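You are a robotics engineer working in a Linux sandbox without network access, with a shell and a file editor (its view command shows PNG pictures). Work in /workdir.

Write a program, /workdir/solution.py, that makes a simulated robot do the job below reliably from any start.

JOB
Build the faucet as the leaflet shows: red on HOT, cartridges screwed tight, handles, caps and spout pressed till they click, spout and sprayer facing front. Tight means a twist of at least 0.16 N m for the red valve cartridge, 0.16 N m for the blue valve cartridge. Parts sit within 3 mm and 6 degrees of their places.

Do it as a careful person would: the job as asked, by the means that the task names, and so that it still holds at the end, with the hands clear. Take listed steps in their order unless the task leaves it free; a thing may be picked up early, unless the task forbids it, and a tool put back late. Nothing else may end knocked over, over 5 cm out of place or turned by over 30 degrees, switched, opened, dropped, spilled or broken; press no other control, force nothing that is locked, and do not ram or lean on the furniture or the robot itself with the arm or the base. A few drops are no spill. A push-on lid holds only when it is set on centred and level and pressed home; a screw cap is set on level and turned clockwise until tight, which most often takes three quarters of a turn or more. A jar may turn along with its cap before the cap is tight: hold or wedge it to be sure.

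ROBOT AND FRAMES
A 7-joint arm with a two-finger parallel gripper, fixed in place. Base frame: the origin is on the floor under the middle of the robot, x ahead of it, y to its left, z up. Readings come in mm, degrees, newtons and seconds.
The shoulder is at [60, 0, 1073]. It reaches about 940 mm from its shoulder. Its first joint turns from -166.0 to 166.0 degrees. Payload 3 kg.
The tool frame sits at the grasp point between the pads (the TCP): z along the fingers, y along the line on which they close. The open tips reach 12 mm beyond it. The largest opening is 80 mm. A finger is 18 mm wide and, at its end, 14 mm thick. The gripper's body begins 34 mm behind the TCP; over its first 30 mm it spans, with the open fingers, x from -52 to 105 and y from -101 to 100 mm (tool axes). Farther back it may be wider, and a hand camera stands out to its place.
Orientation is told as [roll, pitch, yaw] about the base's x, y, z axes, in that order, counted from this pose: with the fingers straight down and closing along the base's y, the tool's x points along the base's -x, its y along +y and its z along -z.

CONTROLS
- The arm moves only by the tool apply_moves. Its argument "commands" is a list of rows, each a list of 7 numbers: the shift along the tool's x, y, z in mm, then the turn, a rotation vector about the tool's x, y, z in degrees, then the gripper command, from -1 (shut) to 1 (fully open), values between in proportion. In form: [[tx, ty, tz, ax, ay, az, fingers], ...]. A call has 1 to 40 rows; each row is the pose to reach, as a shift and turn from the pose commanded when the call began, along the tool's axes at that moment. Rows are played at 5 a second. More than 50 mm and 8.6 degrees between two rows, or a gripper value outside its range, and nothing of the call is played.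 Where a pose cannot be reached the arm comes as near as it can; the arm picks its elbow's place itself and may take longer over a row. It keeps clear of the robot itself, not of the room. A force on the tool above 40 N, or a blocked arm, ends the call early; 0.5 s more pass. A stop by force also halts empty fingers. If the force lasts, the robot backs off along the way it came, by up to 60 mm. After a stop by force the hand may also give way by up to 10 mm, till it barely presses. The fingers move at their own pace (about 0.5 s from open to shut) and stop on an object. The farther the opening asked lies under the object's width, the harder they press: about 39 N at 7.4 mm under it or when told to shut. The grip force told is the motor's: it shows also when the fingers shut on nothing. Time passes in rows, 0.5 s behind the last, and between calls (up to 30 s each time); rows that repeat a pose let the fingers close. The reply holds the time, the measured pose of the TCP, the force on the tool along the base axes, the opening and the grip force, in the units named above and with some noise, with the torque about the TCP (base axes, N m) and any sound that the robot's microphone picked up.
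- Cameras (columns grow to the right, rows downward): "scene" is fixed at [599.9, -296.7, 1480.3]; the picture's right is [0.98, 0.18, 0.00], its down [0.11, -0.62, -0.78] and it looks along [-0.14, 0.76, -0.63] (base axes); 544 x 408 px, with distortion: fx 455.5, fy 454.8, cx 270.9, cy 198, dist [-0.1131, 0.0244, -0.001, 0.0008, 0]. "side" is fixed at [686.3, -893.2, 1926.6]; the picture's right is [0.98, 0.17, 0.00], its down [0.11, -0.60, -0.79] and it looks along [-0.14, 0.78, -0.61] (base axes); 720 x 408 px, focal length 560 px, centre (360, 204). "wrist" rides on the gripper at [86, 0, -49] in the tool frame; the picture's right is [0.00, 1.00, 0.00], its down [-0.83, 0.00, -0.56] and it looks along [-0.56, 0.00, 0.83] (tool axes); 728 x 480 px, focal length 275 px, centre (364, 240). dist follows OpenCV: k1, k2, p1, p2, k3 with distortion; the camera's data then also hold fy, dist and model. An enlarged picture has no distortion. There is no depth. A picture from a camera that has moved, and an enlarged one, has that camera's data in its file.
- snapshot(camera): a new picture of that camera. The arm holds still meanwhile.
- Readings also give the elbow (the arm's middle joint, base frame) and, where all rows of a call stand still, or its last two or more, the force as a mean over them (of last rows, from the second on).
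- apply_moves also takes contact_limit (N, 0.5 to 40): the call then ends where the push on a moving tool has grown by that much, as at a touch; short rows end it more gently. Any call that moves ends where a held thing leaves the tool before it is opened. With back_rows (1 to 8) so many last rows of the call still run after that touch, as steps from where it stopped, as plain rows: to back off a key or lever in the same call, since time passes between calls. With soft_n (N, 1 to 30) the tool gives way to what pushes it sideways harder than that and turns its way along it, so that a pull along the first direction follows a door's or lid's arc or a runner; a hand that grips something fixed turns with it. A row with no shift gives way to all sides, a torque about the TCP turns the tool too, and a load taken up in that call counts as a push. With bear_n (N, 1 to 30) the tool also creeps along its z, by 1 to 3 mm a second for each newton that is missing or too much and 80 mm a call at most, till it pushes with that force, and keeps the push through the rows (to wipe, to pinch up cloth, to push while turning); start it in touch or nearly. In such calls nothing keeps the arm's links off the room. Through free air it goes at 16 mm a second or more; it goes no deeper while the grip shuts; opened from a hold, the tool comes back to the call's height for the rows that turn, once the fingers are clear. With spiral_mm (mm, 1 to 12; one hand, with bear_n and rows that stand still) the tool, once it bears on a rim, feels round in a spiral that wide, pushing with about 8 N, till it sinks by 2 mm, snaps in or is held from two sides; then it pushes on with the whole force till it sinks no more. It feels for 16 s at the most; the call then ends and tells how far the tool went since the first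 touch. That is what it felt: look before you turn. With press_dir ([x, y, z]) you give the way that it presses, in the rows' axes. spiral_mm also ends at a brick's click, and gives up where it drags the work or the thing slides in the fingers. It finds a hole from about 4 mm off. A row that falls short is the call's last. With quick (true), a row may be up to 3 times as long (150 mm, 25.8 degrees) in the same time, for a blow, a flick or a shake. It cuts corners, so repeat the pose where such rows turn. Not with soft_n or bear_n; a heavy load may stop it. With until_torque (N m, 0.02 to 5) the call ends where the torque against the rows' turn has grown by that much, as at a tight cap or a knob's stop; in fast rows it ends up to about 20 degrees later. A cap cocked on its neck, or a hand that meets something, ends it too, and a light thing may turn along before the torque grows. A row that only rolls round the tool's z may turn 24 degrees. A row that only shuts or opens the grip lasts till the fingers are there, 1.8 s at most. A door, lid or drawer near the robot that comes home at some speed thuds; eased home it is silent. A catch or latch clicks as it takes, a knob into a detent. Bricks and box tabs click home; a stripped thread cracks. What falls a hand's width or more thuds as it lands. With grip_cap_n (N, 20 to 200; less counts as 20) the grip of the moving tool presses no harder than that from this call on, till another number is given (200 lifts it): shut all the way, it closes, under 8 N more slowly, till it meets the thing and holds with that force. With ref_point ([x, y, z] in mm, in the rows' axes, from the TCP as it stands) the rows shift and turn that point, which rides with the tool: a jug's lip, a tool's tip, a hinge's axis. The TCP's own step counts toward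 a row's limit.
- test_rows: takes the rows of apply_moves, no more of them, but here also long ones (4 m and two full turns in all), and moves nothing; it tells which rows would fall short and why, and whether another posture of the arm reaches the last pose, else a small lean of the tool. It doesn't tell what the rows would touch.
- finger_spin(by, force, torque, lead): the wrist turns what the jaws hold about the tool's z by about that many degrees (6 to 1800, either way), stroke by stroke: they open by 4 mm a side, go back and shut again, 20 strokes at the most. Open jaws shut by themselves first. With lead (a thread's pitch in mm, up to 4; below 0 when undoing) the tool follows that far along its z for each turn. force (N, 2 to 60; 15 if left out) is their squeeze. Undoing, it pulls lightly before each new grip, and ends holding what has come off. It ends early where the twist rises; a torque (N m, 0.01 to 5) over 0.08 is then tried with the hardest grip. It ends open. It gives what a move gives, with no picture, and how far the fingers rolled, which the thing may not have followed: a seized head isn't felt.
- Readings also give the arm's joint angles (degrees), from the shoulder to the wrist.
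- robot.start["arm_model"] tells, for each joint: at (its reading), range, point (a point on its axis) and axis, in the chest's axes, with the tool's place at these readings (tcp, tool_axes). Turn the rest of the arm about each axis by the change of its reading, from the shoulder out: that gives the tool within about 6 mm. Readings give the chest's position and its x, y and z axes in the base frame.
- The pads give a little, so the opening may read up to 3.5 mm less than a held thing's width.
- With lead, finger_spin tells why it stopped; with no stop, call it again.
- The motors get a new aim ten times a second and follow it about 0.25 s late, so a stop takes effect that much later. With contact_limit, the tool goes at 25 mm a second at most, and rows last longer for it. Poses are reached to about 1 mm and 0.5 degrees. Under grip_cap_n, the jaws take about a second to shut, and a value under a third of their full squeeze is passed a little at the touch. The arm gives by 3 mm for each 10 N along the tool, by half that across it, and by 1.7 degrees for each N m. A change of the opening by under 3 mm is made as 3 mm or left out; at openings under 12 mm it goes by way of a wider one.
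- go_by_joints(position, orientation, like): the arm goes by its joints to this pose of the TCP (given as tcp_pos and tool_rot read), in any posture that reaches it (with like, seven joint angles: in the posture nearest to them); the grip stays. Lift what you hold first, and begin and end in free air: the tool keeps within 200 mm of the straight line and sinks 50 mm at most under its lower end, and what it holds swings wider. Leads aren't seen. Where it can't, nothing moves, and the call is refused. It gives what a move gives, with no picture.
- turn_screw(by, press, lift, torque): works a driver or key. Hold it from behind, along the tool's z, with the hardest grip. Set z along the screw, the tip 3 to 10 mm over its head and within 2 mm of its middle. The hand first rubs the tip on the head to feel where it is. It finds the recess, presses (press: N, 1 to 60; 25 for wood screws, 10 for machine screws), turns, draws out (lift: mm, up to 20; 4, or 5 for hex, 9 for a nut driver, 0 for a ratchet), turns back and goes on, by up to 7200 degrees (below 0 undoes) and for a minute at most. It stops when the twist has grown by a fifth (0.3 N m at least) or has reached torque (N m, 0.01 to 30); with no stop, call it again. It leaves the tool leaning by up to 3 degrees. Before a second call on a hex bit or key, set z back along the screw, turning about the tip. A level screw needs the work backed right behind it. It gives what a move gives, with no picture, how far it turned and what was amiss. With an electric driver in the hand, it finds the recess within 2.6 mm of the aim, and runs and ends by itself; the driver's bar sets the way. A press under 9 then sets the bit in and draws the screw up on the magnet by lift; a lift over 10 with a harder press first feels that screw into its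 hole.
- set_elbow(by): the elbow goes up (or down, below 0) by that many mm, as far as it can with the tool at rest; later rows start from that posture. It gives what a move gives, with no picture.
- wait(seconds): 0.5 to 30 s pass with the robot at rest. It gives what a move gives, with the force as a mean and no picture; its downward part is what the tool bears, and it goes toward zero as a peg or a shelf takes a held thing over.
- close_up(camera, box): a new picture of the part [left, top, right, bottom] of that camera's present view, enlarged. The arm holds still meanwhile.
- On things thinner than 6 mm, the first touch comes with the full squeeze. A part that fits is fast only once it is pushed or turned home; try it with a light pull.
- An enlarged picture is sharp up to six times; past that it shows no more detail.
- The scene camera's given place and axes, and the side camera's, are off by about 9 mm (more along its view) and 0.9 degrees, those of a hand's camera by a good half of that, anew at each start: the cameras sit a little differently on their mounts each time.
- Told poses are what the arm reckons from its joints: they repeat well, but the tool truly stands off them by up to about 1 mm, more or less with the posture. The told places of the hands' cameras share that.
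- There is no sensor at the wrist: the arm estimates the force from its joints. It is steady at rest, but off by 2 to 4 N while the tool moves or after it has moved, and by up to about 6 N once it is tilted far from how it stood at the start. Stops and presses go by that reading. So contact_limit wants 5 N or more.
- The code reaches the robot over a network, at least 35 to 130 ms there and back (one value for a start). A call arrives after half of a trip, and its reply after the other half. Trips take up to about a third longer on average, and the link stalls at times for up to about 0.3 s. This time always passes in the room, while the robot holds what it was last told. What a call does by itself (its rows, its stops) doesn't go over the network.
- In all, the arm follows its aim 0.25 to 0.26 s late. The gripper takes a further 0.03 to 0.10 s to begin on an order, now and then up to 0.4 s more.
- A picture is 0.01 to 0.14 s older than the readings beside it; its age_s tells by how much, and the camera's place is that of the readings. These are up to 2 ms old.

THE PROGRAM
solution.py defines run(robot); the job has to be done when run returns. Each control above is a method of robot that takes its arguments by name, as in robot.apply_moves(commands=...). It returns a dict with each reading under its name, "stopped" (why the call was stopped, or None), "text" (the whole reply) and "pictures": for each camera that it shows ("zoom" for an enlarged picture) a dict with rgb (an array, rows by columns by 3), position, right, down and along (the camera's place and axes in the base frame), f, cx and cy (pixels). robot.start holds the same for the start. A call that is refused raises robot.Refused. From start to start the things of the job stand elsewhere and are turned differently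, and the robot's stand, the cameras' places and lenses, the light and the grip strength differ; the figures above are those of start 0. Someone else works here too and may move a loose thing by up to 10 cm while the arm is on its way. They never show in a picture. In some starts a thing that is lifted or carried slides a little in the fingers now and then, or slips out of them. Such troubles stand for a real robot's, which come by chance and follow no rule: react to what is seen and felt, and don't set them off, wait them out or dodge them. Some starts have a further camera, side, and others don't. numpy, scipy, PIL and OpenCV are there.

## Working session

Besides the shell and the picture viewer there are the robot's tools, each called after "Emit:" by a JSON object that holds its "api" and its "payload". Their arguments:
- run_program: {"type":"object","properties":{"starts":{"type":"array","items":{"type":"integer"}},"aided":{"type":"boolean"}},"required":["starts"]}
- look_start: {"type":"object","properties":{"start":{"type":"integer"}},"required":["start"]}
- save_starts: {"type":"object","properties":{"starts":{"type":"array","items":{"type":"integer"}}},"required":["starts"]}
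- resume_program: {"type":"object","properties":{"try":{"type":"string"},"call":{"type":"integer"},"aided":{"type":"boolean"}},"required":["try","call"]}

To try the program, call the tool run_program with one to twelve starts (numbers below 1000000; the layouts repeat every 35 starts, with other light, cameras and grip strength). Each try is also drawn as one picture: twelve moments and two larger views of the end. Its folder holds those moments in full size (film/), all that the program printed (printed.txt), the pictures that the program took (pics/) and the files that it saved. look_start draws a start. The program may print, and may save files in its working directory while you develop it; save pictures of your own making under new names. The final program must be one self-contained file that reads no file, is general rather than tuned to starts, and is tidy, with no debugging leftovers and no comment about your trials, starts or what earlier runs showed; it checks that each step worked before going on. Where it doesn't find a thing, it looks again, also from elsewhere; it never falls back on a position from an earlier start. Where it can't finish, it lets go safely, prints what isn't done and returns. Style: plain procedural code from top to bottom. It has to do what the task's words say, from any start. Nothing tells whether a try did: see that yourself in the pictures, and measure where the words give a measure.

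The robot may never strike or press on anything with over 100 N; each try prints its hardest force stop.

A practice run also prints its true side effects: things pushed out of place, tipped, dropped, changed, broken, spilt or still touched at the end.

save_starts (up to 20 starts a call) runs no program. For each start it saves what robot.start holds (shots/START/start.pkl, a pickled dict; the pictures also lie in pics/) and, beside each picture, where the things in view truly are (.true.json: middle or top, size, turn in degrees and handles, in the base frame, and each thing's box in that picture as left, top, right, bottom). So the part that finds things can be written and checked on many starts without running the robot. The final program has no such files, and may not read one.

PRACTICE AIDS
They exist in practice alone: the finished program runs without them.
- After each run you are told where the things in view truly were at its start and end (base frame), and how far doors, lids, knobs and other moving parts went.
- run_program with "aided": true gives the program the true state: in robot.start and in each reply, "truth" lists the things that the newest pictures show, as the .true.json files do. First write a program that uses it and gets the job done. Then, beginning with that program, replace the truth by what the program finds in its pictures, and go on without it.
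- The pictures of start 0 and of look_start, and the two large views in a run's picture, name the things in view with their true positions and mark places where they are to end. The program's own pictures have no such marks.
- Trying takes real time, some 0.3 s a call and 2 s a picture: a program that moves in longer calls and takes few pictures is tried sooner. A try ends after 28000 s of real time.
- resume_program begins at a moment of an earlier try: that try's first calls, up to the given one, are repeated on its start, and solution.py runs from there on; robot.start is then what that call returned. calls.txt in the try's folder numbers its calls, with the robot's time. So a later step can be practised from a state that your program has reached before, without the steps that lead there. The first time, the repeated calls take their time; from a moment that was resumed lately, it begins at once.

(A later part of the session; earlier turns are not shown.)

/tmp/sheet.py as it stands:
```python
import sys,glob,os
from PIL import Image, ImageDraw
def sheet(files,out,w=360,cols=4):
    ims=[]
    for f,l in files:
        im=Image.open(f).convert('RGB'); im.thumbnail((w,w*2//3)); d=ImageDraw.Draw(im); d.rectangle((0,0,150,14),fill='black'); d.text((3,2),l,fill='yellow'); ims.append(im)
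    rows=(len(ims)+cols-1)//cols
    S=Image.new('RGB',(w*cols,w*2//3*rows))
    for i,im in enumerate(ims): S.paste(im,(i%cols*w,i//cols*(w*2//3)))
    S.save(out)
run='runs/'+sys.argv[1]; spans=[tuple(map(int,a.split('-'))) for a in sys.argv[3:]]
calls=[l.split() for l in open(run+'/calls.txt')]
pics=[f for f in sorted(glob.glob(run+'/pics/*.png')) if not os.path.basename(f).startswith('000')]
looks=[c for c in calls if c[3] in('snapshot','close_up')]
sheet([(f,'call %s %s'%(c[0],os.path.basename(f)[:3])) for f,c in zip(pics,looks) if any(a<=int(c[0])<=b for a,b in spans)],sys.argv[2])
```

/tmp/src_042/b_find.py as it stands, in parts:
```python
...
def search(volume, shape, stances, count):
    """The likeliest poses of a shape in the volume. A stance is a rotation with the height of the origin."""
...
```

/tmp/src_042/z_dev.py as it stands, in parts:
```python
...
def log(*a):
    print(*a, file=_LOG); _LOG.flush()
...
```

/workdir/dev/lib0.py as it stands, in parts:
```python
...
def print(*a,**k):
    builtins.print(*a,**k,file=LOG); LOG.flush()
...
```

View /tmp/a.png

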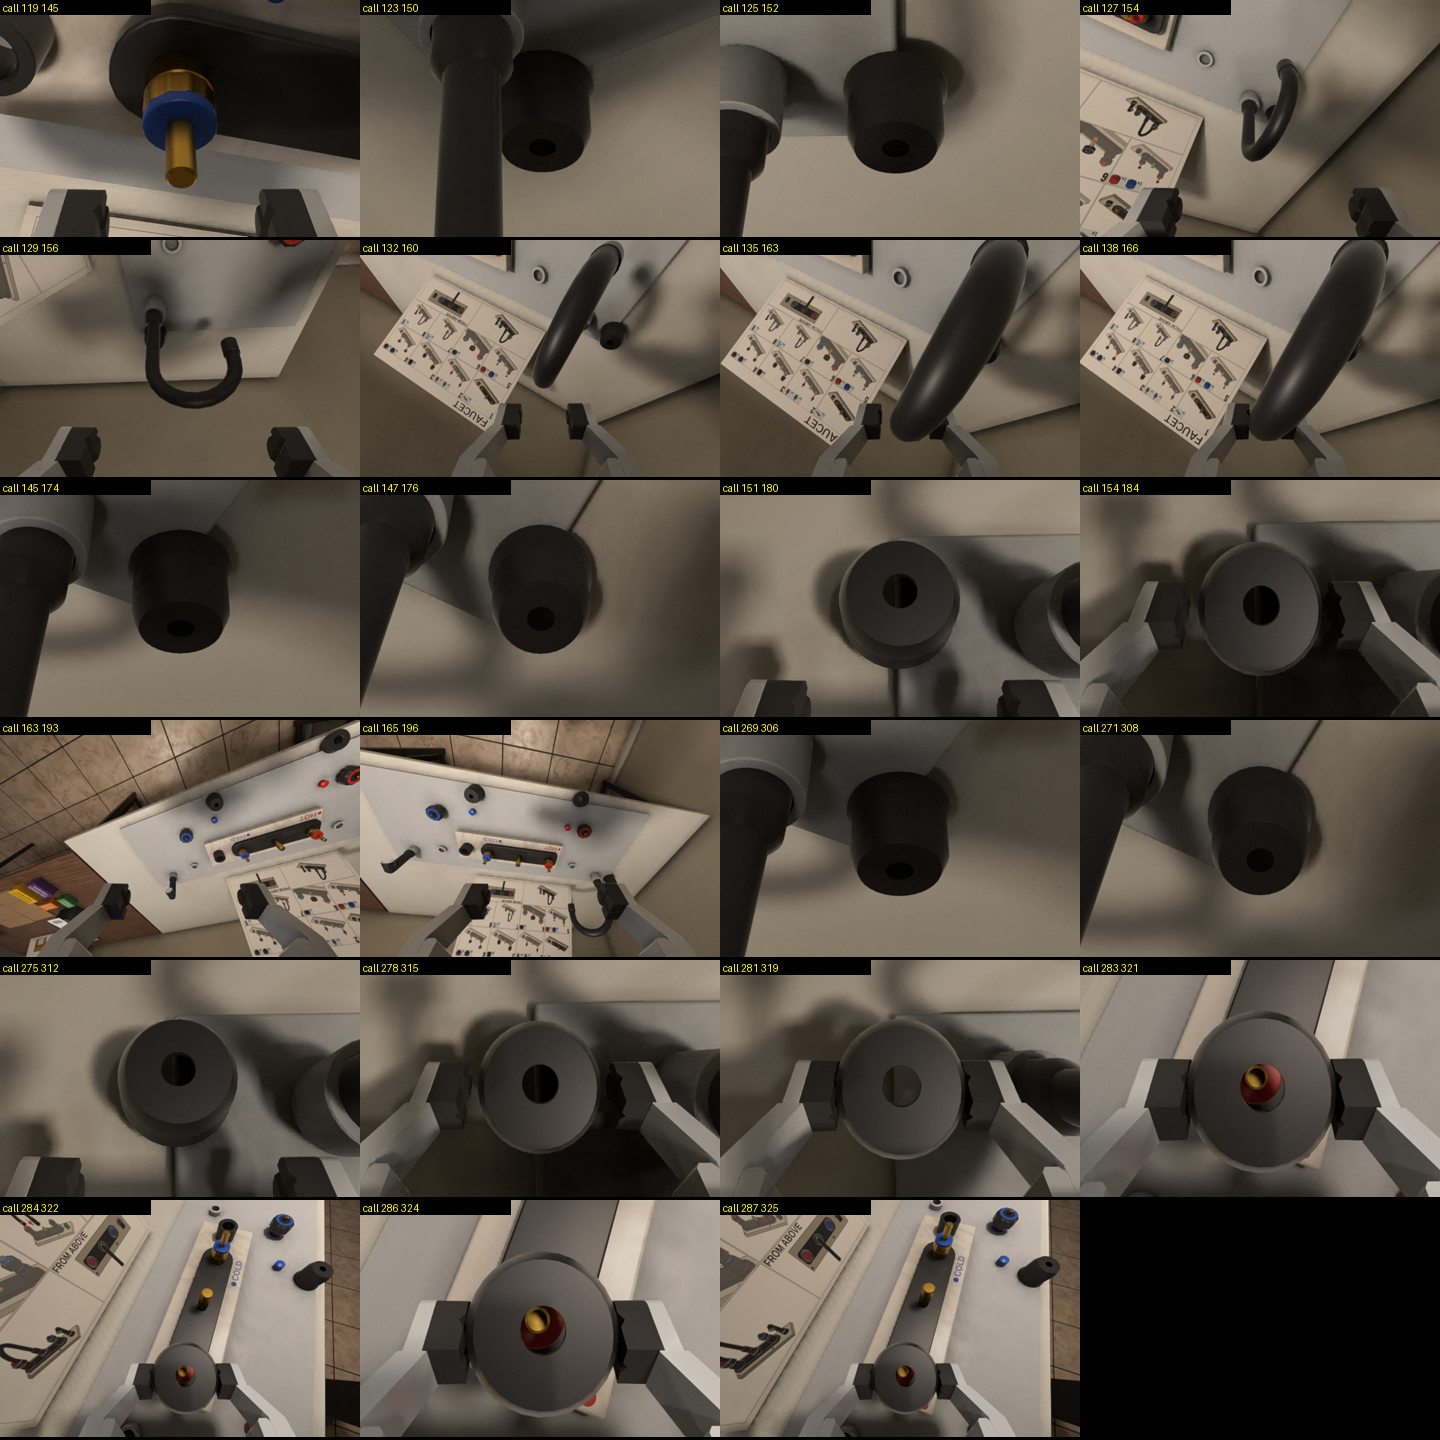

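View /tmp/b.png

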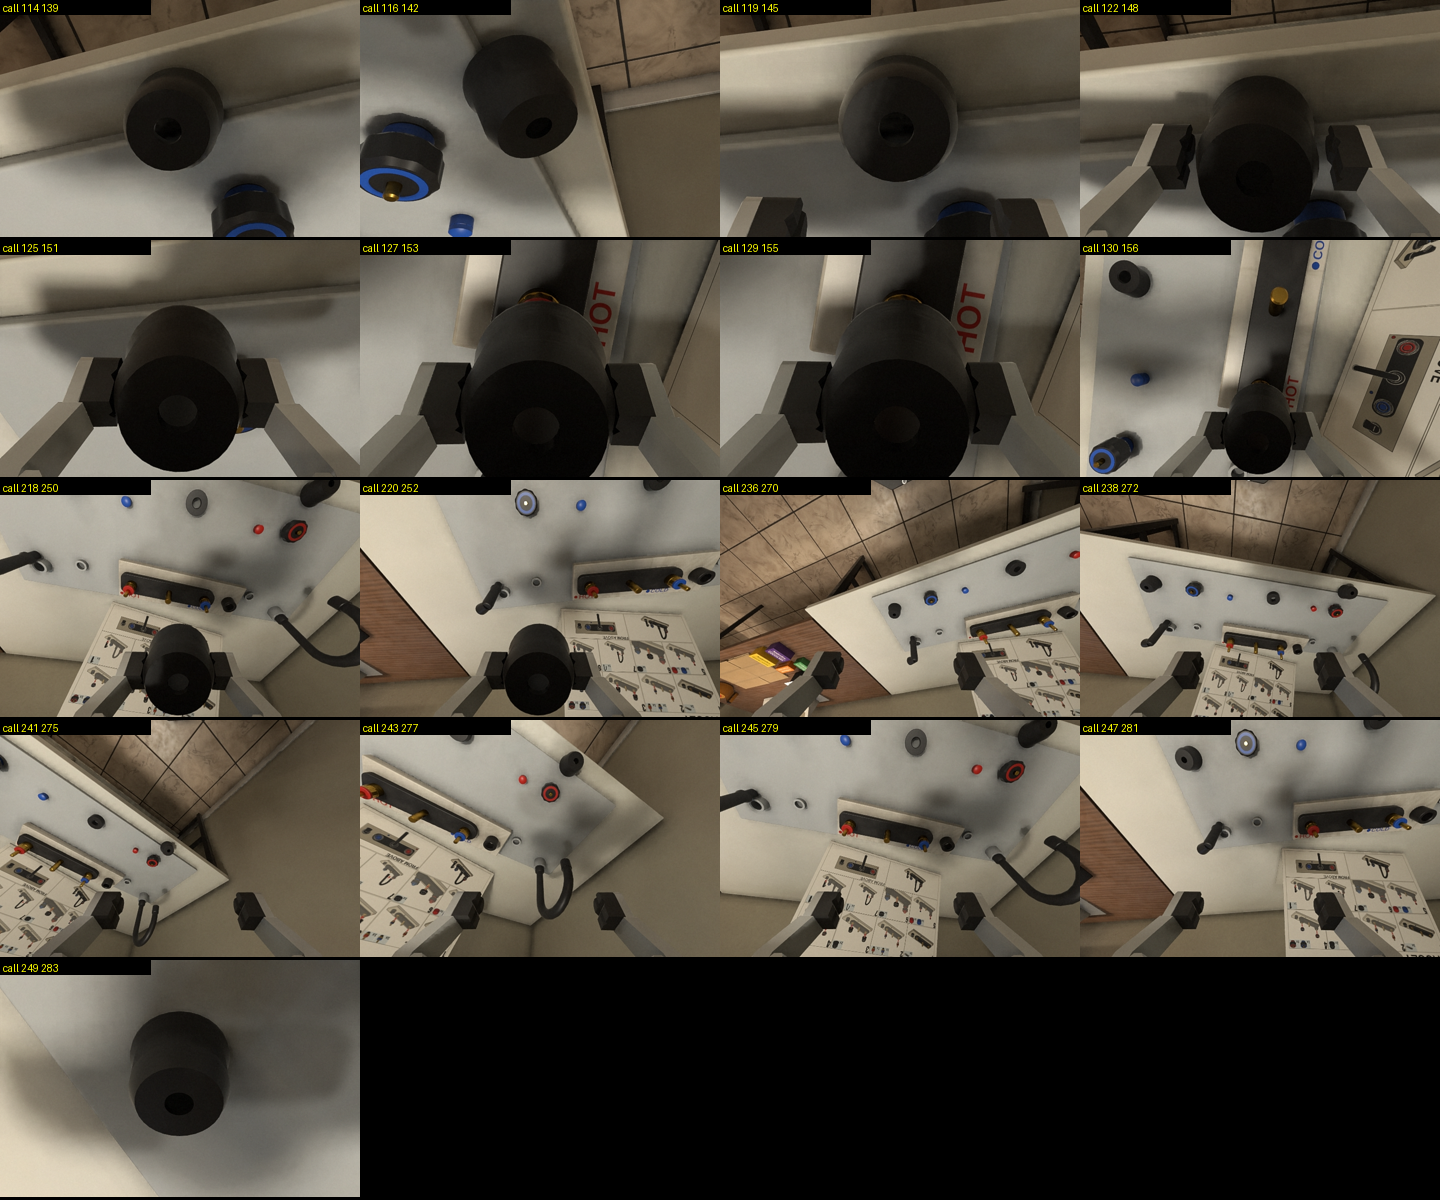

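```bash
cd /workdir && awk '/===== spout collar/{f=1} f{print; n++} n>40{exit}' runs/046_start115/log.txt | sed 's/F \[[^]]*\] //' | cut -c1-190; echo; awk '/===== spout collar/{f=1} f{print; n++} n>36{exit}' runs/034_start80/log.txt | sed 's/F \[[^]]*\] //' | grep -v "\. apply" | cut -c1-190; grep -c "can't be put down" runs/03[0-6]*/log.txt runs/029*/log.txt | grep -v ":0"; sed -n '/^def stop_costs/,/^def plan_swing/p' src/c_plan.py
```

```text
===== spout collar -35 613.7
      . apply 2  t 615.0 [502.5, 612.5, 909.9] w 79.9 j [59 48 -8 69  6 63 -1] [ 0 63  2]  
      . apply 12  t 618.0 [466.9, 330.2, 835.0] w 79.9 j [ 53  20 -13 132  10  28  -8] [ 0 28 -1]  
      . apply 17  t 622.1 [478.9, 314.5, 830.6] w 79.9 j [  23   21   12  131   20   32 -113] [ -28   33 -118]  
   v075_inspect.jpg spout collar score 0.83 foot [468.7 332.2 747.6] tilt 22.7 [-0.28 -0.27  0.92]
   PLAN spout collar cost 82 grip [-4.   0.  18.7] w44 lean 0 final
      . apply 2  t 624.6 [478.9, 314.6, 830.9] w 56.2 j [  23   21   12  131   20   32 -113] [ -28   33 -118]  
      . apply 17  t 628.7 [466.5, 329.8, 811.9] w 56.2 j [  21   24   16  132  -14   26 -175] [  -1   25 -186]  
   v076_confirm.jpg spout collar score 0.75 foot [468.2 332.2 747.3] tilt 22.9 True
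      . apply 2  t 629.8 [465.5, 329.4, 796.1] w 56.2 j [  22   26   15  132  -16   24 -174] [   0   23 -185]  
      . apply 8 {'contact_limit': 9} t 632.0 [466.2, 330.0, 766.6] w 56.2 j [  24   30   13  130  -19   20 -171] [   1   19 -184]  
   v077_confirm.jpg spout collar score 0.56 foot [468.1 332.4 747.8] tilt 22.6 True
      . apply 2  t 633.8 [466.1, 329.9, 766.2] w 40.3 j [  24   31   13  130  -19   20 -171] [   1   19 -184]  
      . apply 7  t 635.7 [465.9, 329.9, 817.1] w 40.3 j [  20   23   17  132  -15   26 -174] [   0   26 -185]  
   hold moved [0.3 3.3]
   v078_hold.jpg spout collar score 0.49 foot [468.3 332.3 798.1] tilt 25.6
   placing cost inf lean 26
TROUBLE the spout collar can't be put down as it is held
      . apply 6  t 637.7 [466.0, 329.2, 876.7] w 40.3 j [  17   15   22  133  -10   34 -178] [   0   33 -185]  
      . apply 6  t 639.5 [465.7, 329.0, 936.8] w 40.3 j [  15    7   24  132   -5   42 -182] [   0   41 -185]  
      . apply 6  t 641.2 [465.6, 329.3, 996.4] w 40.3 j [  15    1   24  129   -1   50 -184] [   0   50 -185]  
      . apply 6  t 643.0 [466.1, 328.9, 1056.5] w 40.3 j [  15   -4   24  125    2   59 -186] [   0   59 -185]  
   placing cost 29.0 lean 26
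      . apply 32  t 649.6 [608.2, 304.4, 1056.8] w 0.0 j [  9  10  16 112  28  50 -81] [-31  51 -83] stopped in row 23: the held thing left the tool; the commanded pose is now the measured o
TROUBLE the spout collar slipped out of the fingers
      . apply 2  t 650.8 [608.2, 304.3, 1056.5] w 11.9 j [  9  10  16 112  28  50 -82] [-31  51 -83]  
      . apply 2  t 652.1 [608.2, 304.4, 1056.5] w 79.9 j [  9  10  16 112  28  50 -82] [-31  51 -83]  
      . apply 16  t 655.9 [450.9, 222.6, 1090.0] w 79.9 j [  8 -19  20 135   7  63  -6] [ 0 63  0]  
      . apply 10  t 658.6 [273.5, 397.1, 1091.7] w 79.9 j [ 25 -21  34 134  13  65 -10] [ 0 63  0]  
   elbow aside 67
      . set_e 0 {'by': 150} t 659.8 [274.2, 396.3, 1091.4] w 79.9 j [ 41 -19  19 134   7  64  -6] [ 0 63  0]  ['out of reach, approached as far as the arm can: row 1']
      . apply 10  t 662.5 [31.4, 449.1, 1090.0] w 79.9 j [ 59 -21  32 135  12  64 -10] [ 0 63  0]  
   elbow aside 64
      . set_e 0 {'by': 150} t 663.8 [31.3, 449.2, 1089.7] w 79.9 j [ 79 -18  13 135   5  63  -4] [ 0 63  0]  ['out of reach, approached as far as the arm can: row 1']
      . apply 13  t 667.1 [290.7, 608.0, 1059.8] w 79.9 j [68 18  2 95 -1 66  0] [ 0 66  0]  
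      . apply 10  t 669.8 [485.1, 492.8, 1059.2] w 79.9 j [54 19 -6 95  2 66 -2] [ 0 66 -1]  
      . apply 11  t 672.6 [627.9, 314.7, 1061.1] w 79.9 j [ 44  19 -16  96   5  66  -3] [ 0 66  0]  
body [550.4 567.5 751.7] [  0.   -0.  136.5] board [488. 560. 752.] [  0.    0.  -43.3]
  thing spout [287. 852. 889.] tilt 2 0.89
  thing sprayer [779. 383. 827.] tilt 0 0.91
  thing spout collar [609. 314. 761.] tilt 3 0.96

===== spout collar -35 673.1
   v076_inspect.jpg spout collar score 0.75 foot [468.4 332.6 747.6] tilt 23.4 [-0.26 -0.3   0.92]
   PLAN spout collar cost 88 grip [-4.   0.  18.7] w44 lean 1 final
   v077_confirm.jpg spout collar score 0.78 foot [467.6 332.  747.6] tilt 22.7 True
   v078_confirm.jpg spout collar score 0.72 foot [468.1 332.7 747.5] tilt 23.6 True
   hold moved [1.  0.1]
   v079_hold.jpg spout collar score 0.61 foot [467.8 332.3 796.6] tilt 23.0
   placing cost 43.0 lean 22
   elbow aside 83
      . set_e 0 {'by': 150} t 706.3 [572.0, 543.8, 879.0] w 40.0 j [ 61  45 -14  85 -15  43  78] [29 46 85]  ['out of reach, approached as far as the arm can: row 1']
   site moved [ 0.41 -0.92  0.  ] 0.72
   hold moved [2.8 6. ]
   v081_hold.jpg spout collar score 0.69 foot [574.8 543.1 857.4] tilt 6.2
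   aim 12.0 6.2 inf
   placing cost inf lean 28
TROUBLE the spout collar can't be put down as it is held
   placing cost 24.0 lean 28
TROUBLE the spout collar slipped out of the fingers
runs/030_start67/log.txt:1
runs/034_start80/log.txt:1
def stop_costs(width, places, rots, rise, blocks):
    """The cost of tool poses at which a part is taken or left, with the ways back along the tool and up."""
    lean = np.degrees(np.arccos(np.clip(-rots[:, 2, 2], -1, 1)))
    cost = 0.25 * lean + 0.004 * lean ** 2 + 10 * np.maximum(lean - 74, 0) + 0.02 * abs(postures(places, rots)[4])
    cost[lean > 88] = np.inf
    balls = hand_balls(width + 2 * GAP)
    for back, up, weight in ((0, 0, 1), (1, 0, 0.3), (0, 1, 0.3), (0.5, 0, 0.01), (0, 0.5, 0.01)):
        left = np.isfinite(cost)
        stops = places[left] - back * APPROACH * rots[left, :, 2] + up * rise * UP, rots[left]
        cost[left] += weight * strain(*stops, balls, blocks)
        if back + up == 1:
            cost[left] += 80 * roofed(*stops, balls, blocks)
    return cost


def grasp_costs(grip, pose, rise, blocks):
    places, rots = point_of(pose, grip['places']).reshape(-1, 3), (pose[1] @ grip['rots']).reshape(-1, 3, 3)
    return stop_costs(grip['width'], places, rots, rise, blocks).reshape(grip['places'].shape[:2])


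def take_costs(grip, thing, blocks):
    return grasp_costs(grip, thing['pose'], thing['rise'], blocks) + grip['own'][:, None]


def site_costs(grip, site, blocks):
    return grasp_costs(grip, site['pose'], site['hover'], blocks).min(1)


def grasp_of(grip, row, column):
    return dict(width=grip['width'], exact=grip['exact'], pose=(grip['places'][row, column], grip['rots'][row, column]))


def home_site(kind, body, x, yaw=0):
    """Where a part goes on the body: its pose once it has slid down, and the rises over that to meet and to aim."""
    return dict(pose=chain(body, (np.array([x, 0, kind['rest']]), yawed(yaw))), x=x, final=yaw == 0, cost=0,
                entry=kind['entry'] - kind['rest'], hover=kind['hover'] - kind['rest'])


def board_sites(kind, board, blocks, stances):
    """Free spots on the board where a part may rest in one of the stances."""
    spots = point_of(board, [(x, y, 0) for x in range(-360, 361, 20) for y in range(-100, 121, 20)])
    merit = np.minimum(gaps(spots + 20 * UP, blocks[2:]), 100) - 0.1 * abs(radius_of(spots.T) - 560)
    sites = []
    for _ in range(3):
        spot = spots[merit.argmax()]
        merit[np.linalg.norm(spots - spot, axis=1) < 130] = -999
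        for rot, height in stances:
            pose = spot + height * UP - rot @ kind['middle'] * [1, 1, 0], rot
            points = point_of(pose, kind['skin'])
            on_board = (abs(point_of(inverse(board), points))[:, :2] < [420, 165]).all()
            if on_board and gaps(points, blocks[2:]).min() > 15:
                sites.append(dict(pose=pose, x=None, final=False, cost=40 * (rot[2, 2] < 0.5), hover=30))
    return sites


def plan_move(thing, sites, blocks, whim, then=()):
    """The cheapest way to take a thing to one of the sites: its cost, the grasp and the site.

    whim is the size of random costs that make a second go differ from the first.
    then lists the sites of which one is to be reached by the next move.
    """
    grips = grips_of(thing['kind'])
    picks = [take_costs(grip, thing, blocks) for grip in (grips if then else grips[:1])]
    picks = [pick + whim * (np.random.random((len(pick), 1)) + np.random.random(pick.shape[1])) for pick in picks]
    later = np.min([site_costs(grips[0], site, blocks) + site['cost'] for site in then] or [0], 0) + grips[0]['own']
    best = dict(cost=np.inf)
    for site in sites if any(np.isfinite(pick.min()) for pick in picks) else []:
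        onward = min((site_costs(grips[0], site, blocks) + later).min(), 400) + 30 if then else 0
        for grip, pick in zip(grips, picks):
            costs = pick.min(1) + site['cost'] + onward
            left = costs < best['cost']
            costs[left] += site_costs(dict(grip, places=grip['places'][left], rots=grip['rots'][left]), site, blocks)
            row = costs.argmin()
            if costs[row] < best['cost']:
                best = dict(cost=costs[row], grasp=grasp_of(grip, row, pick[row].argmin()), site=site)
    return best


def swung(pose, pivot, angle):
    return pivot + yawed(angle) @ (pose[0] - pivot), yawed(angle) @ pose[1]


def plan_swing(thing, blocks, outcome):
```

```bash
cd /workdir && cat src/z_dev.py | sed -n '/def log_plan/,/^def /p'; cat > /tmp/grips.py <<'E'
import glob,re,collections,numpy as np
rows=[]
for f in sorted(glob.glob('/workdir/runs/0[234]*/log.txt')):
    n=int(f.split('/')[-2][:3])
    if n<27 or n in(37,38,39,40,41): continue
    L=open(f).read().split('\n')
    idx=[i for i,l in enumerate(L) if 'PLAN' in l]
    for i,j in zip(idx,idx[1:]+[len(L)]):
        m=re.match(r'\s*PLAN (.*) cost (\d+) grip \[(.*?)\] w(\S+) lean (\d+) (\w+)',L[i])
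        if not m: continue
        g=tuple(round(float(x),1) for x in m[3].split()); seg=L[i+1:j]
        c=[k for k,l in enumerate(seg) if 'confirm' in l]
        if len(c)<2: continue
        w=[float(re.search(r' w ([\d.]+)',l)[1]) for l in seg[c[1]+1:] if '. apply' in l][:1]
        if not w or w[0]>float(m[4])+5: continue
        mv=[tuple(float(x) for x in re.search(r'\[(.*)\]',l)[1].split()) for l in seg if 'hold moved' in l]
        tr=[l[8:] for l in seg if l.startswith('TROUBLE')]
        rows.append((m[1].replace('red ','').replace('blue ',''),m[4],round(np.hypot(g[0],g[1]),1),g[2],w[0],max([a[1] for a in mv[1:]] or [0]),tr,f.split('/')[-2]))
G=collections.defaultdict(list)
for r in rows: G[r[:4]].append(r)
for k in sorted(G):
    v=G[k]
    if k[0] in('spout','sprayer'): continue
    ws=[r[4] for r in v]
    print(k,len(v),'w %.1f/%.1f/%.1f'%(min(ws),np.median(ws),max(ws)),'turn max %.1f'%max(r[5] for r in v),'slips',sum(any('slipped' in t for t in r[6]) for r in v),'other',sum(bool(r[6]) and not any('slipped' in t for t in r[6]) for r in v))
E
python3 /tmp/grips.py; sed -n '/^def strain(/,/^def strain_of/p' src/c_plan.py; sed -n 200,232p src/a_vision.py; sed -n '/^def round_grips/,/^def sprayer_grips/p' src/c_plan.py
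```

```text
def log_plan(thing, plan):
    g, site = plan['grasp']['pose'], plan['site']
    log('   PLAN', thing['kind']['name'], 'cost %.0f' % plan['cost'], 'grip', g[0].round(1), 'w%d' % plan['grasp']['width'], 'lean %.0f' % angle_between((thing['pose'][1] @ g[1])[:, 2], -UP), 'final' if site['final'] else 'stage %s %s' % (site['pose'][0].round(), turn_of(site['pose'][1]).round()))
_run = run
def run(robot):
('cap', '19', np.float64(0.0), 16.5) 89 w 17.4/17.9/18.3 turn max 11.3 slips 1 other 0
('cap', '19', np.float64(1.4), 16.4) 60 w 17.6/18.0/18.4 turn max 0.6 slips 0 other 1
('cap', '19', np.float64(2.7), 16.1) 1 w 18.0/18.0/18.0 turn max 0.0 slips 0 other 0
('cap', '19', np.float64(4.0), 15.7) 1 w 18.0/18.0/18.0 turn max 0.0 slips 0 other 0
('cap', '19', np.float64(5.2), -3.1) 1 w 18.0/18.0/18.0 turn max 0.0 slips 0 other 0
('cap', '19', np.float64(5.3), 4.6) 1 w 18.0/18.0/18.0 turn max 0.0 slips 0 other 0
('cap', '19', np.float64(6.4), 14.3) 1 w 18.0/18.0/18.0 turn max 1.4 slips 0 other 1
('cartridge', '10', np.float64(6.3), 47.9) 1 w 9.0/9.0/9.0 turn max 0.0 slips 0 other 0
('cartridge', '27', np.float64(0.0), 27.5) 2 w 26.2/26.2/26.3 turn max 0.4 slips 0 other 0
('cartridge', '27', np.float64(0.0), 30.0) 1 w 26.0/26.0/26.0 turn max 0.1 slips 0 other 0
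('cartridge', '27', np.float64(0.0), 32.5) 37 w 25.8/26.2/26.7 turn max 0.8 slips 0 other 0
('cartridge', '27', np.float64(0.0), 35.0) 72 w 25.8/26.2/26.7 turn max 1.3 slips 5 other 0
('cartridge', '27', np.float64(0.7), 27.4) 1 w 26.3/26.3/26.3 turn max 0.5 slips 0 other 0
('cartridge', '27', np.float64(0.7), 30.0) 1 w 26.2/26.2/26.2 turn max 0.0 slips 1 other 0
('cartridge', '27', np.float64(1.0), 32.4) 9 w 25.9/26.2/26.4 turn max 0.5 slips 0 other 0
('cartridge', '27', np.float64(1.4), 34.9) 3 w 26.2/26.5/26.6 turn max 0.4 slips 0 other 0
('cartridge', '27', np.float64(2.1), 32.2) 1 w 26.1/26.1/26.1 turn max 0.7 slips 0 other 0
('cartridge', '27', np.float64(2.6), 26.0) 1 w 26.2/26.2/26.2 turn max 0.1 slips 0 other 0
('cartridge', '27', np.float64(2.7), 34.6) 3 w 26.0/26.1/26.2 turn max 1.3 slips 0 other 0
('cartridge', '27', np.float64(2.8), 25.6) 1 w 26.6/26.6/26.6 turn max 0.2 slips 0 other 0
('cartridge', '27', np.float64(2.9), 25.3) 1 w 26.6/26.6/26.6 turn max 0.3 slips 0 other 0
('cartridge', '27', np.float64(3.1), 31.9) 2 w 26.3/26.5/26.6 turn max 0.6 slips 0 other 0
('cartridge', '27', np.float64(3.9), 28.4) 1 w 26.0/26.0/26.0 turn max 0.7 slips 0 other 0
('cartridge', '27', np.float64(4.8), 27.2) 8 w 26.0/26.4/26.6 turn max 1.8 slips 1 other 0
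('cartridge', '27', np.float64(5.1), 26.6) 1 w 26.2/26.2/26.2 turn max 0.9 slips 0 other 0
('cartridge', '27', np.float64(5.3), 25.9) 2 w 26.1/26.3/26.5 turn max 0.3 slips 0 other 0
('cartridge', '27', np.float64(5.5), 23.8) 3 w 26.0/26.1/26.2 turn max 0.0 slips 0 other 0
('cartridge', '27', np.float64(5.5), 24.5) 5 w 25.8/26.2/26.3 turn max 0.0 slips 0 other 0
('cartridge', '27', np.float64(5.5), 25.2) 1 w 26.6/26.6/26.6 turn max 0.0 slips 0 other 0
('cartridge', '27', np.float64(5.7), 30.2) 6 w 25.8/26.1/26.7 turn max 1.7 slips 0 other 0
('cartridge', '27', np.float64(6.3), 29.4) 3 w 25.9/26.5/26.5 turn max 1.9 slips 1 other 0
('cartridge', '27', np.float64(6.4), 32.8) 1 w 25.9/25.9/25.9 turn max 1.4 slips 0 other 0
('cartridge', '27', np.float64(8.4), 24.5) 1 w 26.3/26.3/26.3 turn max 0.0 slips 0 other 0
('cartridge', '27', np.float64(9.1), 22.8) 1 w 26.5/26.5/26.5 turn max 0.0 slips 0 other 0
('cartridge', '53', np.float64(8.4), 26.6) 1 w 52.3/52.3/52.3 turn max 0.0 slips 0 other 0
('cartridge', '59', np.float64(8.4), 26.6) 9 w 8.8/30.0/35.8 turn max 0.0 slips 0 other 0
('handle', '44', np.float64(0.0), 24.0) 72 w 42.8/43.3/43.8 turn max 1.9 slips 3 other 0
('handle', '44', np.float64(0.0), 26.5) 39 w 42.6/43.2/43.5 turn max 2.0 slips 0 other 1
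('handle', '44', np.float64(0.0), 29.0) 2 w 43.0/43.0/43.0 turn max 0.4 slips 0 other 0
('handle', '44', np.float64(0.0), 31.5) 1 w 42.4/42.4/42.4 turn max 1.5 slips 0 other 0
('handle', '44', np.float64(0.4), 24.0) 36 w 42.8/43.1/43.7 turn max 1.8 slips 0 other 0
('handle', '44', np.float64(0.7), 26.5) 1 w 43.6/43.6/43.6 turn max 0.3 slips 0 other 0
('spout collar', '44', np.float64(0.0), 17.0) 1 w 42.3/42.3/42.3 turn max 0.6 slips 0 other 0
('spout collar', '44', np.float64(0.0), 19.5) 41 w 40.0/41.9/43.6 turn max 1.2 slips 1 other 0
('spout collar', '44', np.float64(1.4), 19.4) 26 w 40.0/43.2/43.5 turn max 1.3 slips 1 other 0
('spout collar', '44', np.float64(2.1), 16.7) 1 w 43.2/43.2/43.2 turn max 0.0 slips 1 other 0
('spout collar', '44', np.float64(2.7), 19.1) 2 w 42.9/43.0/43.2 turn max 0.5 slips 1 other 0
('spout collar', '44', np.float64(2.8), 19.1) 6 w 40.2/42.3/43.2 turn max 4.4 slips 0 other 0
('spout collar', '44', np.float64(4.0), 18.7) 4 w 40.1/40.3/40.3 turn max 6.0 slips 2 other 2
('valve cover', '43', np.float64(0.0), 29.5) 70 w 41.3/43.2/43.6 turn max 0.9 slips 1 other 0
('valve cover', '43', np.float64(1.2), 21.8) 1 w 43.3/43.3/43.3 turn max 0.6 slips 0 other 0
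('valve cover', '43', np.float64(1.4), 29.4) 33 w 41.5/42.9/43.6 turn max 1.4 slips 0 other 0
('valve cover', '43', np.float64(1.5), 21.6) 3 w 41.9/42.9/43.5 turn max 1.4 slips 0 other 1
('valve cover', '43', np.float64(2.1), 21.1) 1 w 43.3/43.3/43.3 turn max 0.8 slips 0 other 0
('valve cover', '43', np.float64(2.1), 24.1) 7 w 41.6/42.3/43.5 turn max 1.1 slips 0 other 0
('valve cover', '43', np.float64(2.7), 23.8) 5 w 41.5/42.9/43.7 turn max 53.4 slips 1 other 1
('valve cover', '43', np.float64(2.7), 29.1) 14 w 32.7/43.0/43.4 turn max 3.1 slips 1 other 1
('valve cover', '43', np.float64(2.8), 23.8) 4 w 43.0/43.2/43.7 turn max 1.1 slips 0 other 0
('valve cover', '43', np.float64(2.8), 29.1) 3 w 43.0/43.1/43.1 turn max 0.9 slips 0 other 0
('valve cover', '43', np.float64(3.1), 26.4) 6 w 41.7/42.9/43.5 turn max 1.1 slips 0 other 0
('valve cover', '43', np.float64(3.3), 23.4) 1 w 43.5/43.5/43.5 turn max 1.1 slips 0 other 0
('valve cover', '43', np.float64(4.0), 28.7) 1 w 43.2/43.2/43.2 turn max 0.8 slips 0 other 0
('valve cover', '43', np.float64(4.8), 21.8) 1 w 43.4/43.4/43.4 turn max 0.4 slips 0 other 0
('valve cover', '43', np.float64(6.4), 23.9) 3 w 42.0/42.0/43.4 turn max 0.2 slips 0 other 0
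('valve cover', '43', np.float64(6.4), 27.3) 1 w 42.9/42.9/42.9 turn max 0.3 slips 0 other 0
('valve cover', '43', np.float64(8.1), 28.3) 1 w 43.2/43.2/43.2 turn max 0.0 slips 0 other 0
('valve cover', '43', np.float64(8.3), 16.8) 1 w 41.6/41.6/41.6 turn max 0.0 slips 0 other 0
def strain(places, rots, balls, blocks):
    """How awkward each tool pose is for the arm and the room round it; infinite where it can't be taken."""
    links, span, twist, pitch, roll = postures(places, rots)
    cost = np.maximum(span - 690, 0) * 0.6 + np.maximum(25 - pitch, 0) + np.maximum(abs(roll + 45) - 135, 0) * 0.4
    able = (span < 714) & (span > 240) & (abs(twist) < 115) & (pitch > 10) & (pitch < 150) & (abs(roll + 45) < 156)
    cost[~able] = np.inf
    points = places[able, None] + balls[:, :3] @ rots[able].transpose(0, 2, 1)
    room = np.c_[gaps(points, blocks) - balls[:, 3], gaps(links[able], blocks) - FOREARM[:, 2]]
    tight = np.maximum(1 - room / (14 + np.r_[balls[:, 3], FOREARM[:, 2]] ** 0.5 * 4), 0) ** 2
    least = room.min(1, initial=99)
    squeeze = 2 * tight.sum(1) + 20 * tight.max(1, initial=0) + 150 * np.maximum(1.5 - least, 0)
    cost[able] += np.where(least < 0, np.inf, squeeze)
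    return cost


def strain_of(poses, balls, blocks):
    return dict(name=name, shape=shape, skin=points, middle=np.array(middle, float),
                size=np.linalg.norm(points - middle, axis=1).max(), **facts)


# rank: when it is searched for; middle: the point to grip; width: across it; stand: the depth of a tall part's stand.
# The heights are those of the part's foot over the kit board: hover to aim from, entry where it first meets its mate,
# rest where it slides to, home where it ends.
def cartridge(name, tint):
    return make_kind(name, cartridge_shape(tint), rank=2, round=True, middle=(0, 0, 24.5), width=27, stem=(43, 10),
                     hover=63, entry=50.5, rest=41, home=36.5, joint='thread')


def handle(name, tint):
    return make_kind(name, handle_shape(tint), rank=2, round=True, middle=(0, 0, 21), width=44,
                     hover=105, entry=89.6, rest=74, home=72.5, joint='click')


def cap(name, tint):
    return make_kind(name, cap_shape(tint), rank=3, round=True, middle=(0, 0, 6), width=19, stubby=True,
                     hover=123, entry=111.5, rest=106, home=104, joint='click')


COVER = make_kind('valve cover', cover_shape(), rank=4, round=True, middle=(0, 0, 19), width=43,
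                  hover=98, entry=67.5, rest=36.2, home=36.2, joint='loose')
COLLAR = make_kind('spout collar', collar_shape(), rank=4, round=True, middle=(0, 0, 9), width=44,
                   hover=94, entry=79.7, rest=36.2, home=36.2, joint='loose')
SPOUT = make_kind('spout', spout_shape(), rank=0, round=False, middle=(0, -40, 140), width=21,
                  hover=92, entry=79.7, rest=55.3, home=54, joint='click', stand=34)
SPRAYER = make_kind('sprayer', sprayer_shape(), rank=1, round=False, middle=(0, 0, 75), width=26,
                    hover=60, entry=48, rest=22.3, home=22.3, joint='loose', stand=20)

STEPS = [(cartridge('red cartridge', RED), HOT), (cartridge('blue cartridge', BLUE), COLD),
         (COVER, HOT), (COVER, COLD),
def round_grips(kind):
    width, length = kind['width'], kind['skin'][:, 2].max()
    square = [(lean, 0, 0, back) for lean, back in product(np.arange(-180, 180, 7.5), (0.5, 3, 5.5, 8, 10.5))
              if back * abs(np.sin(np.radians(lean))) < 6.5]
    grips = [make_grip(kind, width, round_grasps(kind['middle'][2], square), True)]
    for skew in (0, 30, 60, 90):
        ways = product(np.r_[-120:-59:15, 60:121:15], {skew, -skew}, (-4, 0, 4), (width / 5, width / 5 + 3))
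        height = length / 2 if skew else kind['middle'][2]
        grips.append(make_grip(kind, yawed(skew)[0] @ [width, -length, 0], round_grasps(height, ways), False))
    if 'stem' in kind:
        grips.append(make_grip(kind, kind['stem'][1], round_grasps(kind['stem'][0], square[::2]), False))
    return grips


def sprayer_grips():
```

```bash
cd /workdir && awk '/===== spout collar/{f=1} f{print; n++} n>34{exit}' runs/034_start80/log.txt | sed 's/F \[[^]]*\] //; s/j \[[^]]*\]//' | tail -n 24 | cut -c1-150; cat >> /tmp/grips.py <<'E'
print()
for r in rows:
    if r[0]=='spout collar' and (r[2]>2 or r[6]): print(r)
print(sorted(r[4] for r in rows if r[0]=='spout collar'))
E
python3 /tmp/grips.py | sed -n '/^$/,$p' | sed 's/np.float64//'; sed -n '/^def collar_shape/,/^def /p' src/a_vision.py; grep -n "^FINGER\|^PALM\|^GAP\|^APPROACH" -A3 src/c_plan.py | head -30; sed -n '/^def hand_balls/,/^def /p' src/c_plan.py; python3 /tmp/sheet.py 042_start115 /tmp/a.png 300-336; ls runs/034_start80 | grep "v07[6-9]\|v08[0-2]"
```

```text
   v078_confirm.jpg spout collar score 0.72 foot [468.1 332.7 747.5] tilt 23.6 True
      . apply 2  t 693.8 [466.3, 328.9, 766.5] w 40.3  [   0   18 -190]  
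      . apply 7  t 695.8 [465.7, 329.8, 816.2] w 40.3  [   0   25 -191]  
   hold moved [1.  0.1]
   v079_hold.jpg spout collar score 0.61 foot [467.8 332.3 796.6] tilt 23.0
   placing cost 43.0 lean 22
      . apply 24  t 701.5 [529.9, 461.9, 880.3] w 40.3  [ 21  37 -18]  
      . apply 15  t 705.0 [571.6, 544.1, 879.1] w 40.0  [29 45 85]  
   elbow aside 83
      . set_e 0 {'by': 150} t 706.3 [572.0, 543.8, 879.0] w 40.0  [29 46 85]  ['out of reach, approached as far as the arm can: row 1']
   site moved [ 0.41 -0.92  0.  ] 0.72
   hold moved [2.8 6. ]
   v081_hold.jpg spout collar score 0.69 foot [574.8 543.1 857.4] tilt 6.2
   aim 12.0 6.2 inf
   placing cost inf lean 28
TROUBLE the spout collar can't be put down as it is held
      . apply 6  t 708.2 [554.7, 525.4, 937.9] w 40.0  [28 48 84]  
      . apply 6  t 710.0 [537.6, 506.6, 998.2] w 40.0  [26 51 82]  
      . apply 6  t 711.7 [520.7, 488.9, 1058.6] w 40.0  [25 56 80]  
   placing cost 24.0 lean 28
      . apply 29  t 719.6 [611.2, 302.2, 803.1] w 0.0  [ -61   27 -107] stopped in row 29: the held thing left the tool; the commanded pose is now the
TROUBLE the spout collar slipped out of the fingers
      . apply 2  t 720.8 [611.3, 302.0, 803.3] w 11.9  [ -61   27 -107]  
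      . apply 6  t 722.5 [611.1, 302.4, 862.8] w 11.9  [ -53   30 -101]  

('spout collar', '44', (4.0), 18.7, 40.1, 0.1, ["the spout collar can't be put down as it is held"], '028_start45')
('spout collar', '44', (2.8), 19.1, 40.2, 4.4, [], '029_start50')
('spout collar', '44', (2.7), 19.1, 43.2, 0, ['the spout collar slipped out of the fingers'], '029_start54')
('spout collar', '44', (1.4), 19.4, 43.2, 0, ['the spout collar slipped out of the fingers'], '029_start54')
('spout collar', '44', (2.1), 16.7, 43.2, 0, ['the spout collar slipped out of the fingers'], '029_start54')
('spout collar', '44', (2.7), 19.1, 42.9, 0.5, [], '029_start54')
('spout collar', '44', (2.8), 19.1, 42.4, 0.5, [], '029_start55')
('spout collar', '44', (2.8), 19.1, 43.2, 3.8, [], '029_start76')
('spout collar', '44', (4.0), 18.7, 40.3, 0, ["the spout collar can't be put down as it is held"], '030_start67')
('spout collar', '44', (4.0), 18.7, 40.3, 6.0, ["the spout collar can't be put down as it is held", 'the spout collar slipped out of the fingers'], '034_start80')
('spout collar', '44', (2.8), 19.1, 40.3, 0.7, [], '035_start85')
('spout collar', '44', (2.8), 19.1, 42.3, 0.6, [], '035_start90')
('spout collar', '44', (0.0), 19.5, 40.2, 0, ['the spout collar slipped out of the fingers'], '035_start91')
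('spout collar', '44', (2.8), 19.1, 43.0, 0.5, [], '046_start111')
('spout collar', '44', (4.0), 18.7, 40.3, 0, ["the spout collar can't be put down as it is held", 'the spout collar slipped out of the fingers'], '046_start115')
[40.0, 40.0, 40.0, 40.0, 40.1, 40.1, 40.2, 40.2, 40.2, 40.2, 40.2, 40.2, 40.2, 40.2, 40.3, 40.3, 40.3, 40.3, 40.3, 40.3, 40.3, 40.3, 40.5, 40.5, 40.7, 41.6, 41.8, 41.8, 41.9, 41.9, 41.9, 42.0, 42.0, 42.0, 42.1, 42.2, 42.3, 42.3, 42.4, 42.6, 42.7, 42.7, 42.8, 42.8, 42.9, 42.9, 42.9, 42.9, 42.9, 43.0, 43.0, 43.0, 43.1, 43.1, 43.1, 43.2, 43.2, 43.2, 43.2, 43.2, 43.2, 43.2, 43.2, 43.2, 43.2, 43.2, 43.2, 43.2, 43.2, 43.2, 43.3, 43.3, 43.3, 43.4, 43.4, 43.4, 43.4, 43.5, 43.5, 43.5, 43.6]
def collar_shape():
    return [solid([(0, 0, DARK), (21.9, 0, DARK), (21.9, 17.8, DARK), (0, 17.8, DARK)])]


def arc_point(angle):
5:GAP = 6          # between an open finger and the part
6:APPROACH = 45    # the straight way in to a grasp
7-SWING_RISE = 6   # how far a tall part is lifted to be swung in its stand
8-REAR = 192       # from the board's middle to the nearest place where the leaflet may begin
9-
--
14:PALM = np.array([(x, y, -34, 4) for x in (-21, 0, 21) for y in np.linspace(-100, 100, 11)]
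15-                + [(0, y, -72, 36) for y in np.linspace(-72, 72, 5)] + [(-36, y, -60, 23) for y in (-25, 0, 25)]
16-                + [(92, 0, -63, 23), (70, 0, -78, 19), (45, 0, -88, 19)] + [(0, -50, -128, 36), (0, -78, -126, 32)]
17-                + [(0, 0, z, 51) for z in (-135, -170, -210, -250)])
def hand_balls(opening):
    profile = (0, 12), (14, 12), (0, 0), (14, 0), (0, -15), (18, -15), (26, -26)
    finger = [(x, y, z, 0) for x in (-9, 9) for y, z in profile] + [(0, 7, z, 7) for z in (5, -6, -17)]
    finger = np.array(finger) + [0, opening / 2, 0, 0]
    return np.vstack([finger, finger * [1, -1, 1, 1], PALM])


def block(pose, middle, half, radius=0):
v076_inspect.jpg
v077_confirm.jpg
v078_confirm.jpg
v079_hold.jpg
v080_site.jpg
v081_hold.jpg
v082_inspect.jpg
```

View /tmp/a.png

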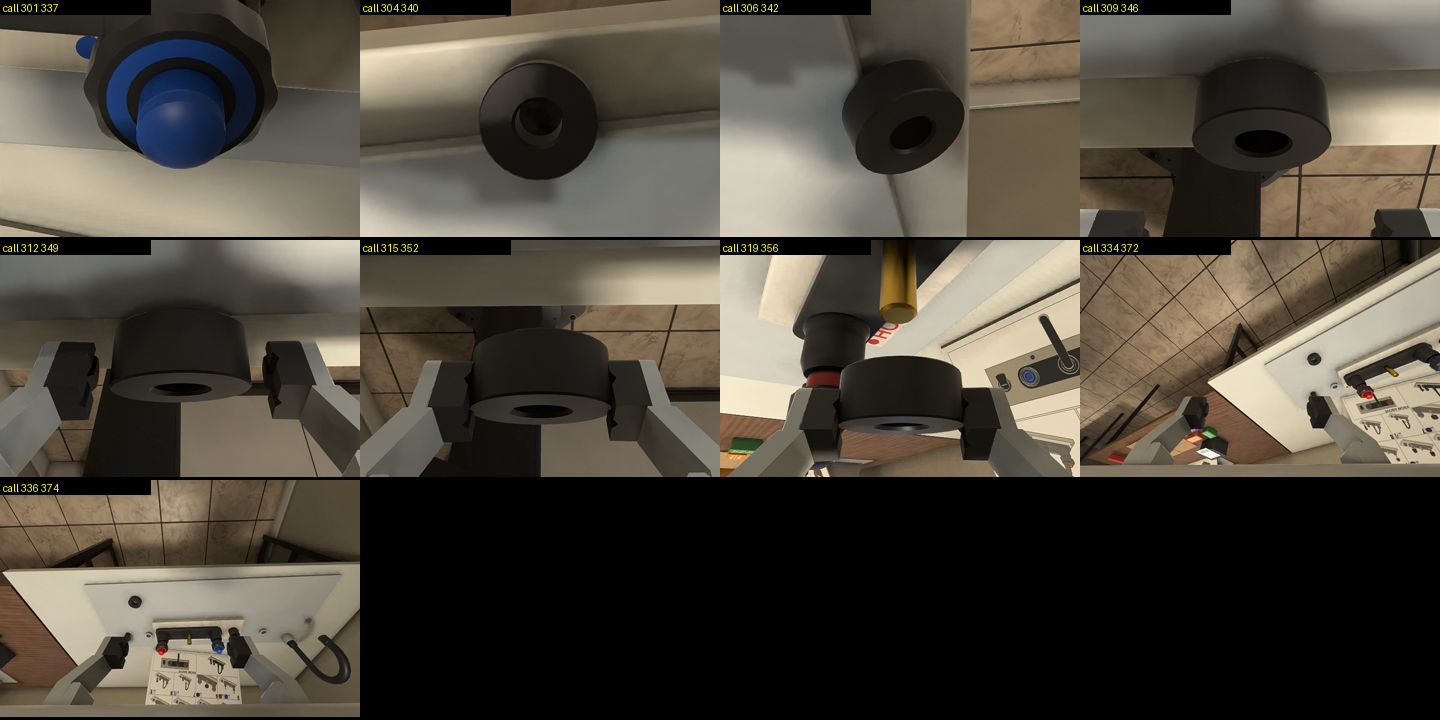

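```bash
cd /workdir && awk '$2>630 && $2<651' runs/046_start115/calls.txt | paste - - - -; cat > solution.py <<'E'
import numpy as np
def run(robot):
    def shot(tag):
        r = robot.close_up(camera='wrist', box=[250, 280, 478, 430])
        print(tag, r['clock'], r['grip_width'], r['finger_force'], r['tcp_pos'])
    shot('start')
    for i in range(2):
        robot.wait(seconds=10); shot('still')
    # over the board, then leaned as at the post
    r = robot.apply_moves(commands=[[12 * k, 0, 0, 0, 0, 0, -1] for k in range(1, 7)]); shot('moved')
    r = robot.apply_moves(commands=[[0, 0, 0, 0, 6.5 * k, 0, -1] for k in range(1, 5)]); shot('leaned'); print(r['tool_rot'])
    for i in range(2):
        robot.wait(seconds=10); shot('leaned still')
    r = robot.apply_moves(commands=[[0, 0, 0, 0, -6.5 * k, 0, -1] for k in range(1, 5)]); shot('back')
E
```

```text
299 632.0 s apply_moves	300 632.0 s close_up	301 633.8 s apply_moves	302 635.7 s apply_moves
303 635.8 s close_up	304 637.7 s apply_moves	305 639.5 s apply_moves	306 641.2 s apply_moves
307 643.0 s apply_moves	308 649.6 s apply_moves	309 650.8 s apply_moves	
```

Emit:
{"api": "resume_program", "payload": {"try": "046_start115", "call": 303}}

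```text
start 115: the program crashed; ended at 636 s after 1 calls; force stops 0; side effects: wj tap ring is still touched; picture: runs/047_start115/film.png
truly, at the start (base frame, mm): faucet body middle [550.0, 568.0, 792.0], turned 136.0 degrees; valve cover middle [333.0, 707.0, 770.0], turned 118.0 degrees; valve cover middle [785.0, 283.0, 770.0], turned 91.0 degrees; spout collar middle [466.0, 330.0, 756.0], turned -62.0 degrees; side sprayer middle [786.0, 383.0, 808.0], turned 98.0 degrees; red valve cartridge middle [370.0, 779.0, 778.0], turned -44.0 degrees; red ringed handle middle [261.0, 628.0, 771.0], turned -6.0 degrees; red index cap middle [343.0, 577.0, 759.0], turned -44.0 degrees; blue valve cartridge middle [717.0, 447.0, 778.0], turned -44.0 degrees; blue ringed handle middle [592.0, 339.0, 771.0], turned -44.0 degrees; blue index cap middle [516.0, 411.0, 759.0], turned -44.0 degrees; gooseneck spout middle [276.0, 841.0, 860.0], turned -44.0 degrees
truly, at the end (base frame, mm): faucet body middle [549.0, 567.0, 792.0], turned 136.0 degrees; valve cover middle [503.0, 612.0, 806.0], turned 88.0 degrees; valve cover middle [647.0, 475.0, 806.0], turned 31.0 degrees; spout collar middle [465.0, 329.0, 807.0], turned -66.0 degrees; side sprayer middle [786.0, 383.0, 808.0], turned 98.0 degrees; red ringed handle middle [647.0, 474.0, 844.0], turned -41.0 degrees; red index cap middle [647.0, 474.0, 863.0], turned -70.0 degrees; blue valve cartridge middle [502.0, 612.0, 815.0], turned 67.0 degrees; blue ringed handle middle [502.0, 612.0, 844.0], turned -24.0 degrees; blue index cap middle [502.0, 612.0, 863.0], turned -33.0 degrees; gooseneck spout middle [276.0, 841.0, 860.0], turned -44.0 degrees; gray kit board middle [488.0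, 556.0, 763.0], turned -44.0 degrees
Traceback (most recent call last):
  File "solution.py", line 6, in run
    shot('start')
    ~~~~^^^^^^^^^
  File "solution.py", line 5, in shot
    print(tag, r['clock'], r['grip_width'], r['finger_force'], r['tcp_pos'])
               ~^^^^^^^^^
KeyError: 'clock'
```

```bash
cd /workdir && python3 - <<'E'
s=open('solution.py').read()
s=s.replace("r = robot.close_up(camera='wrist', box=[250, 280, 478, 430])","robot.close_up(camera='wrist', box=[250, 280, 478, 430]); r = robot.wait(seconds=0.5)")
open('solution.py','w').write(s)
E
```

```text
(no output)
```

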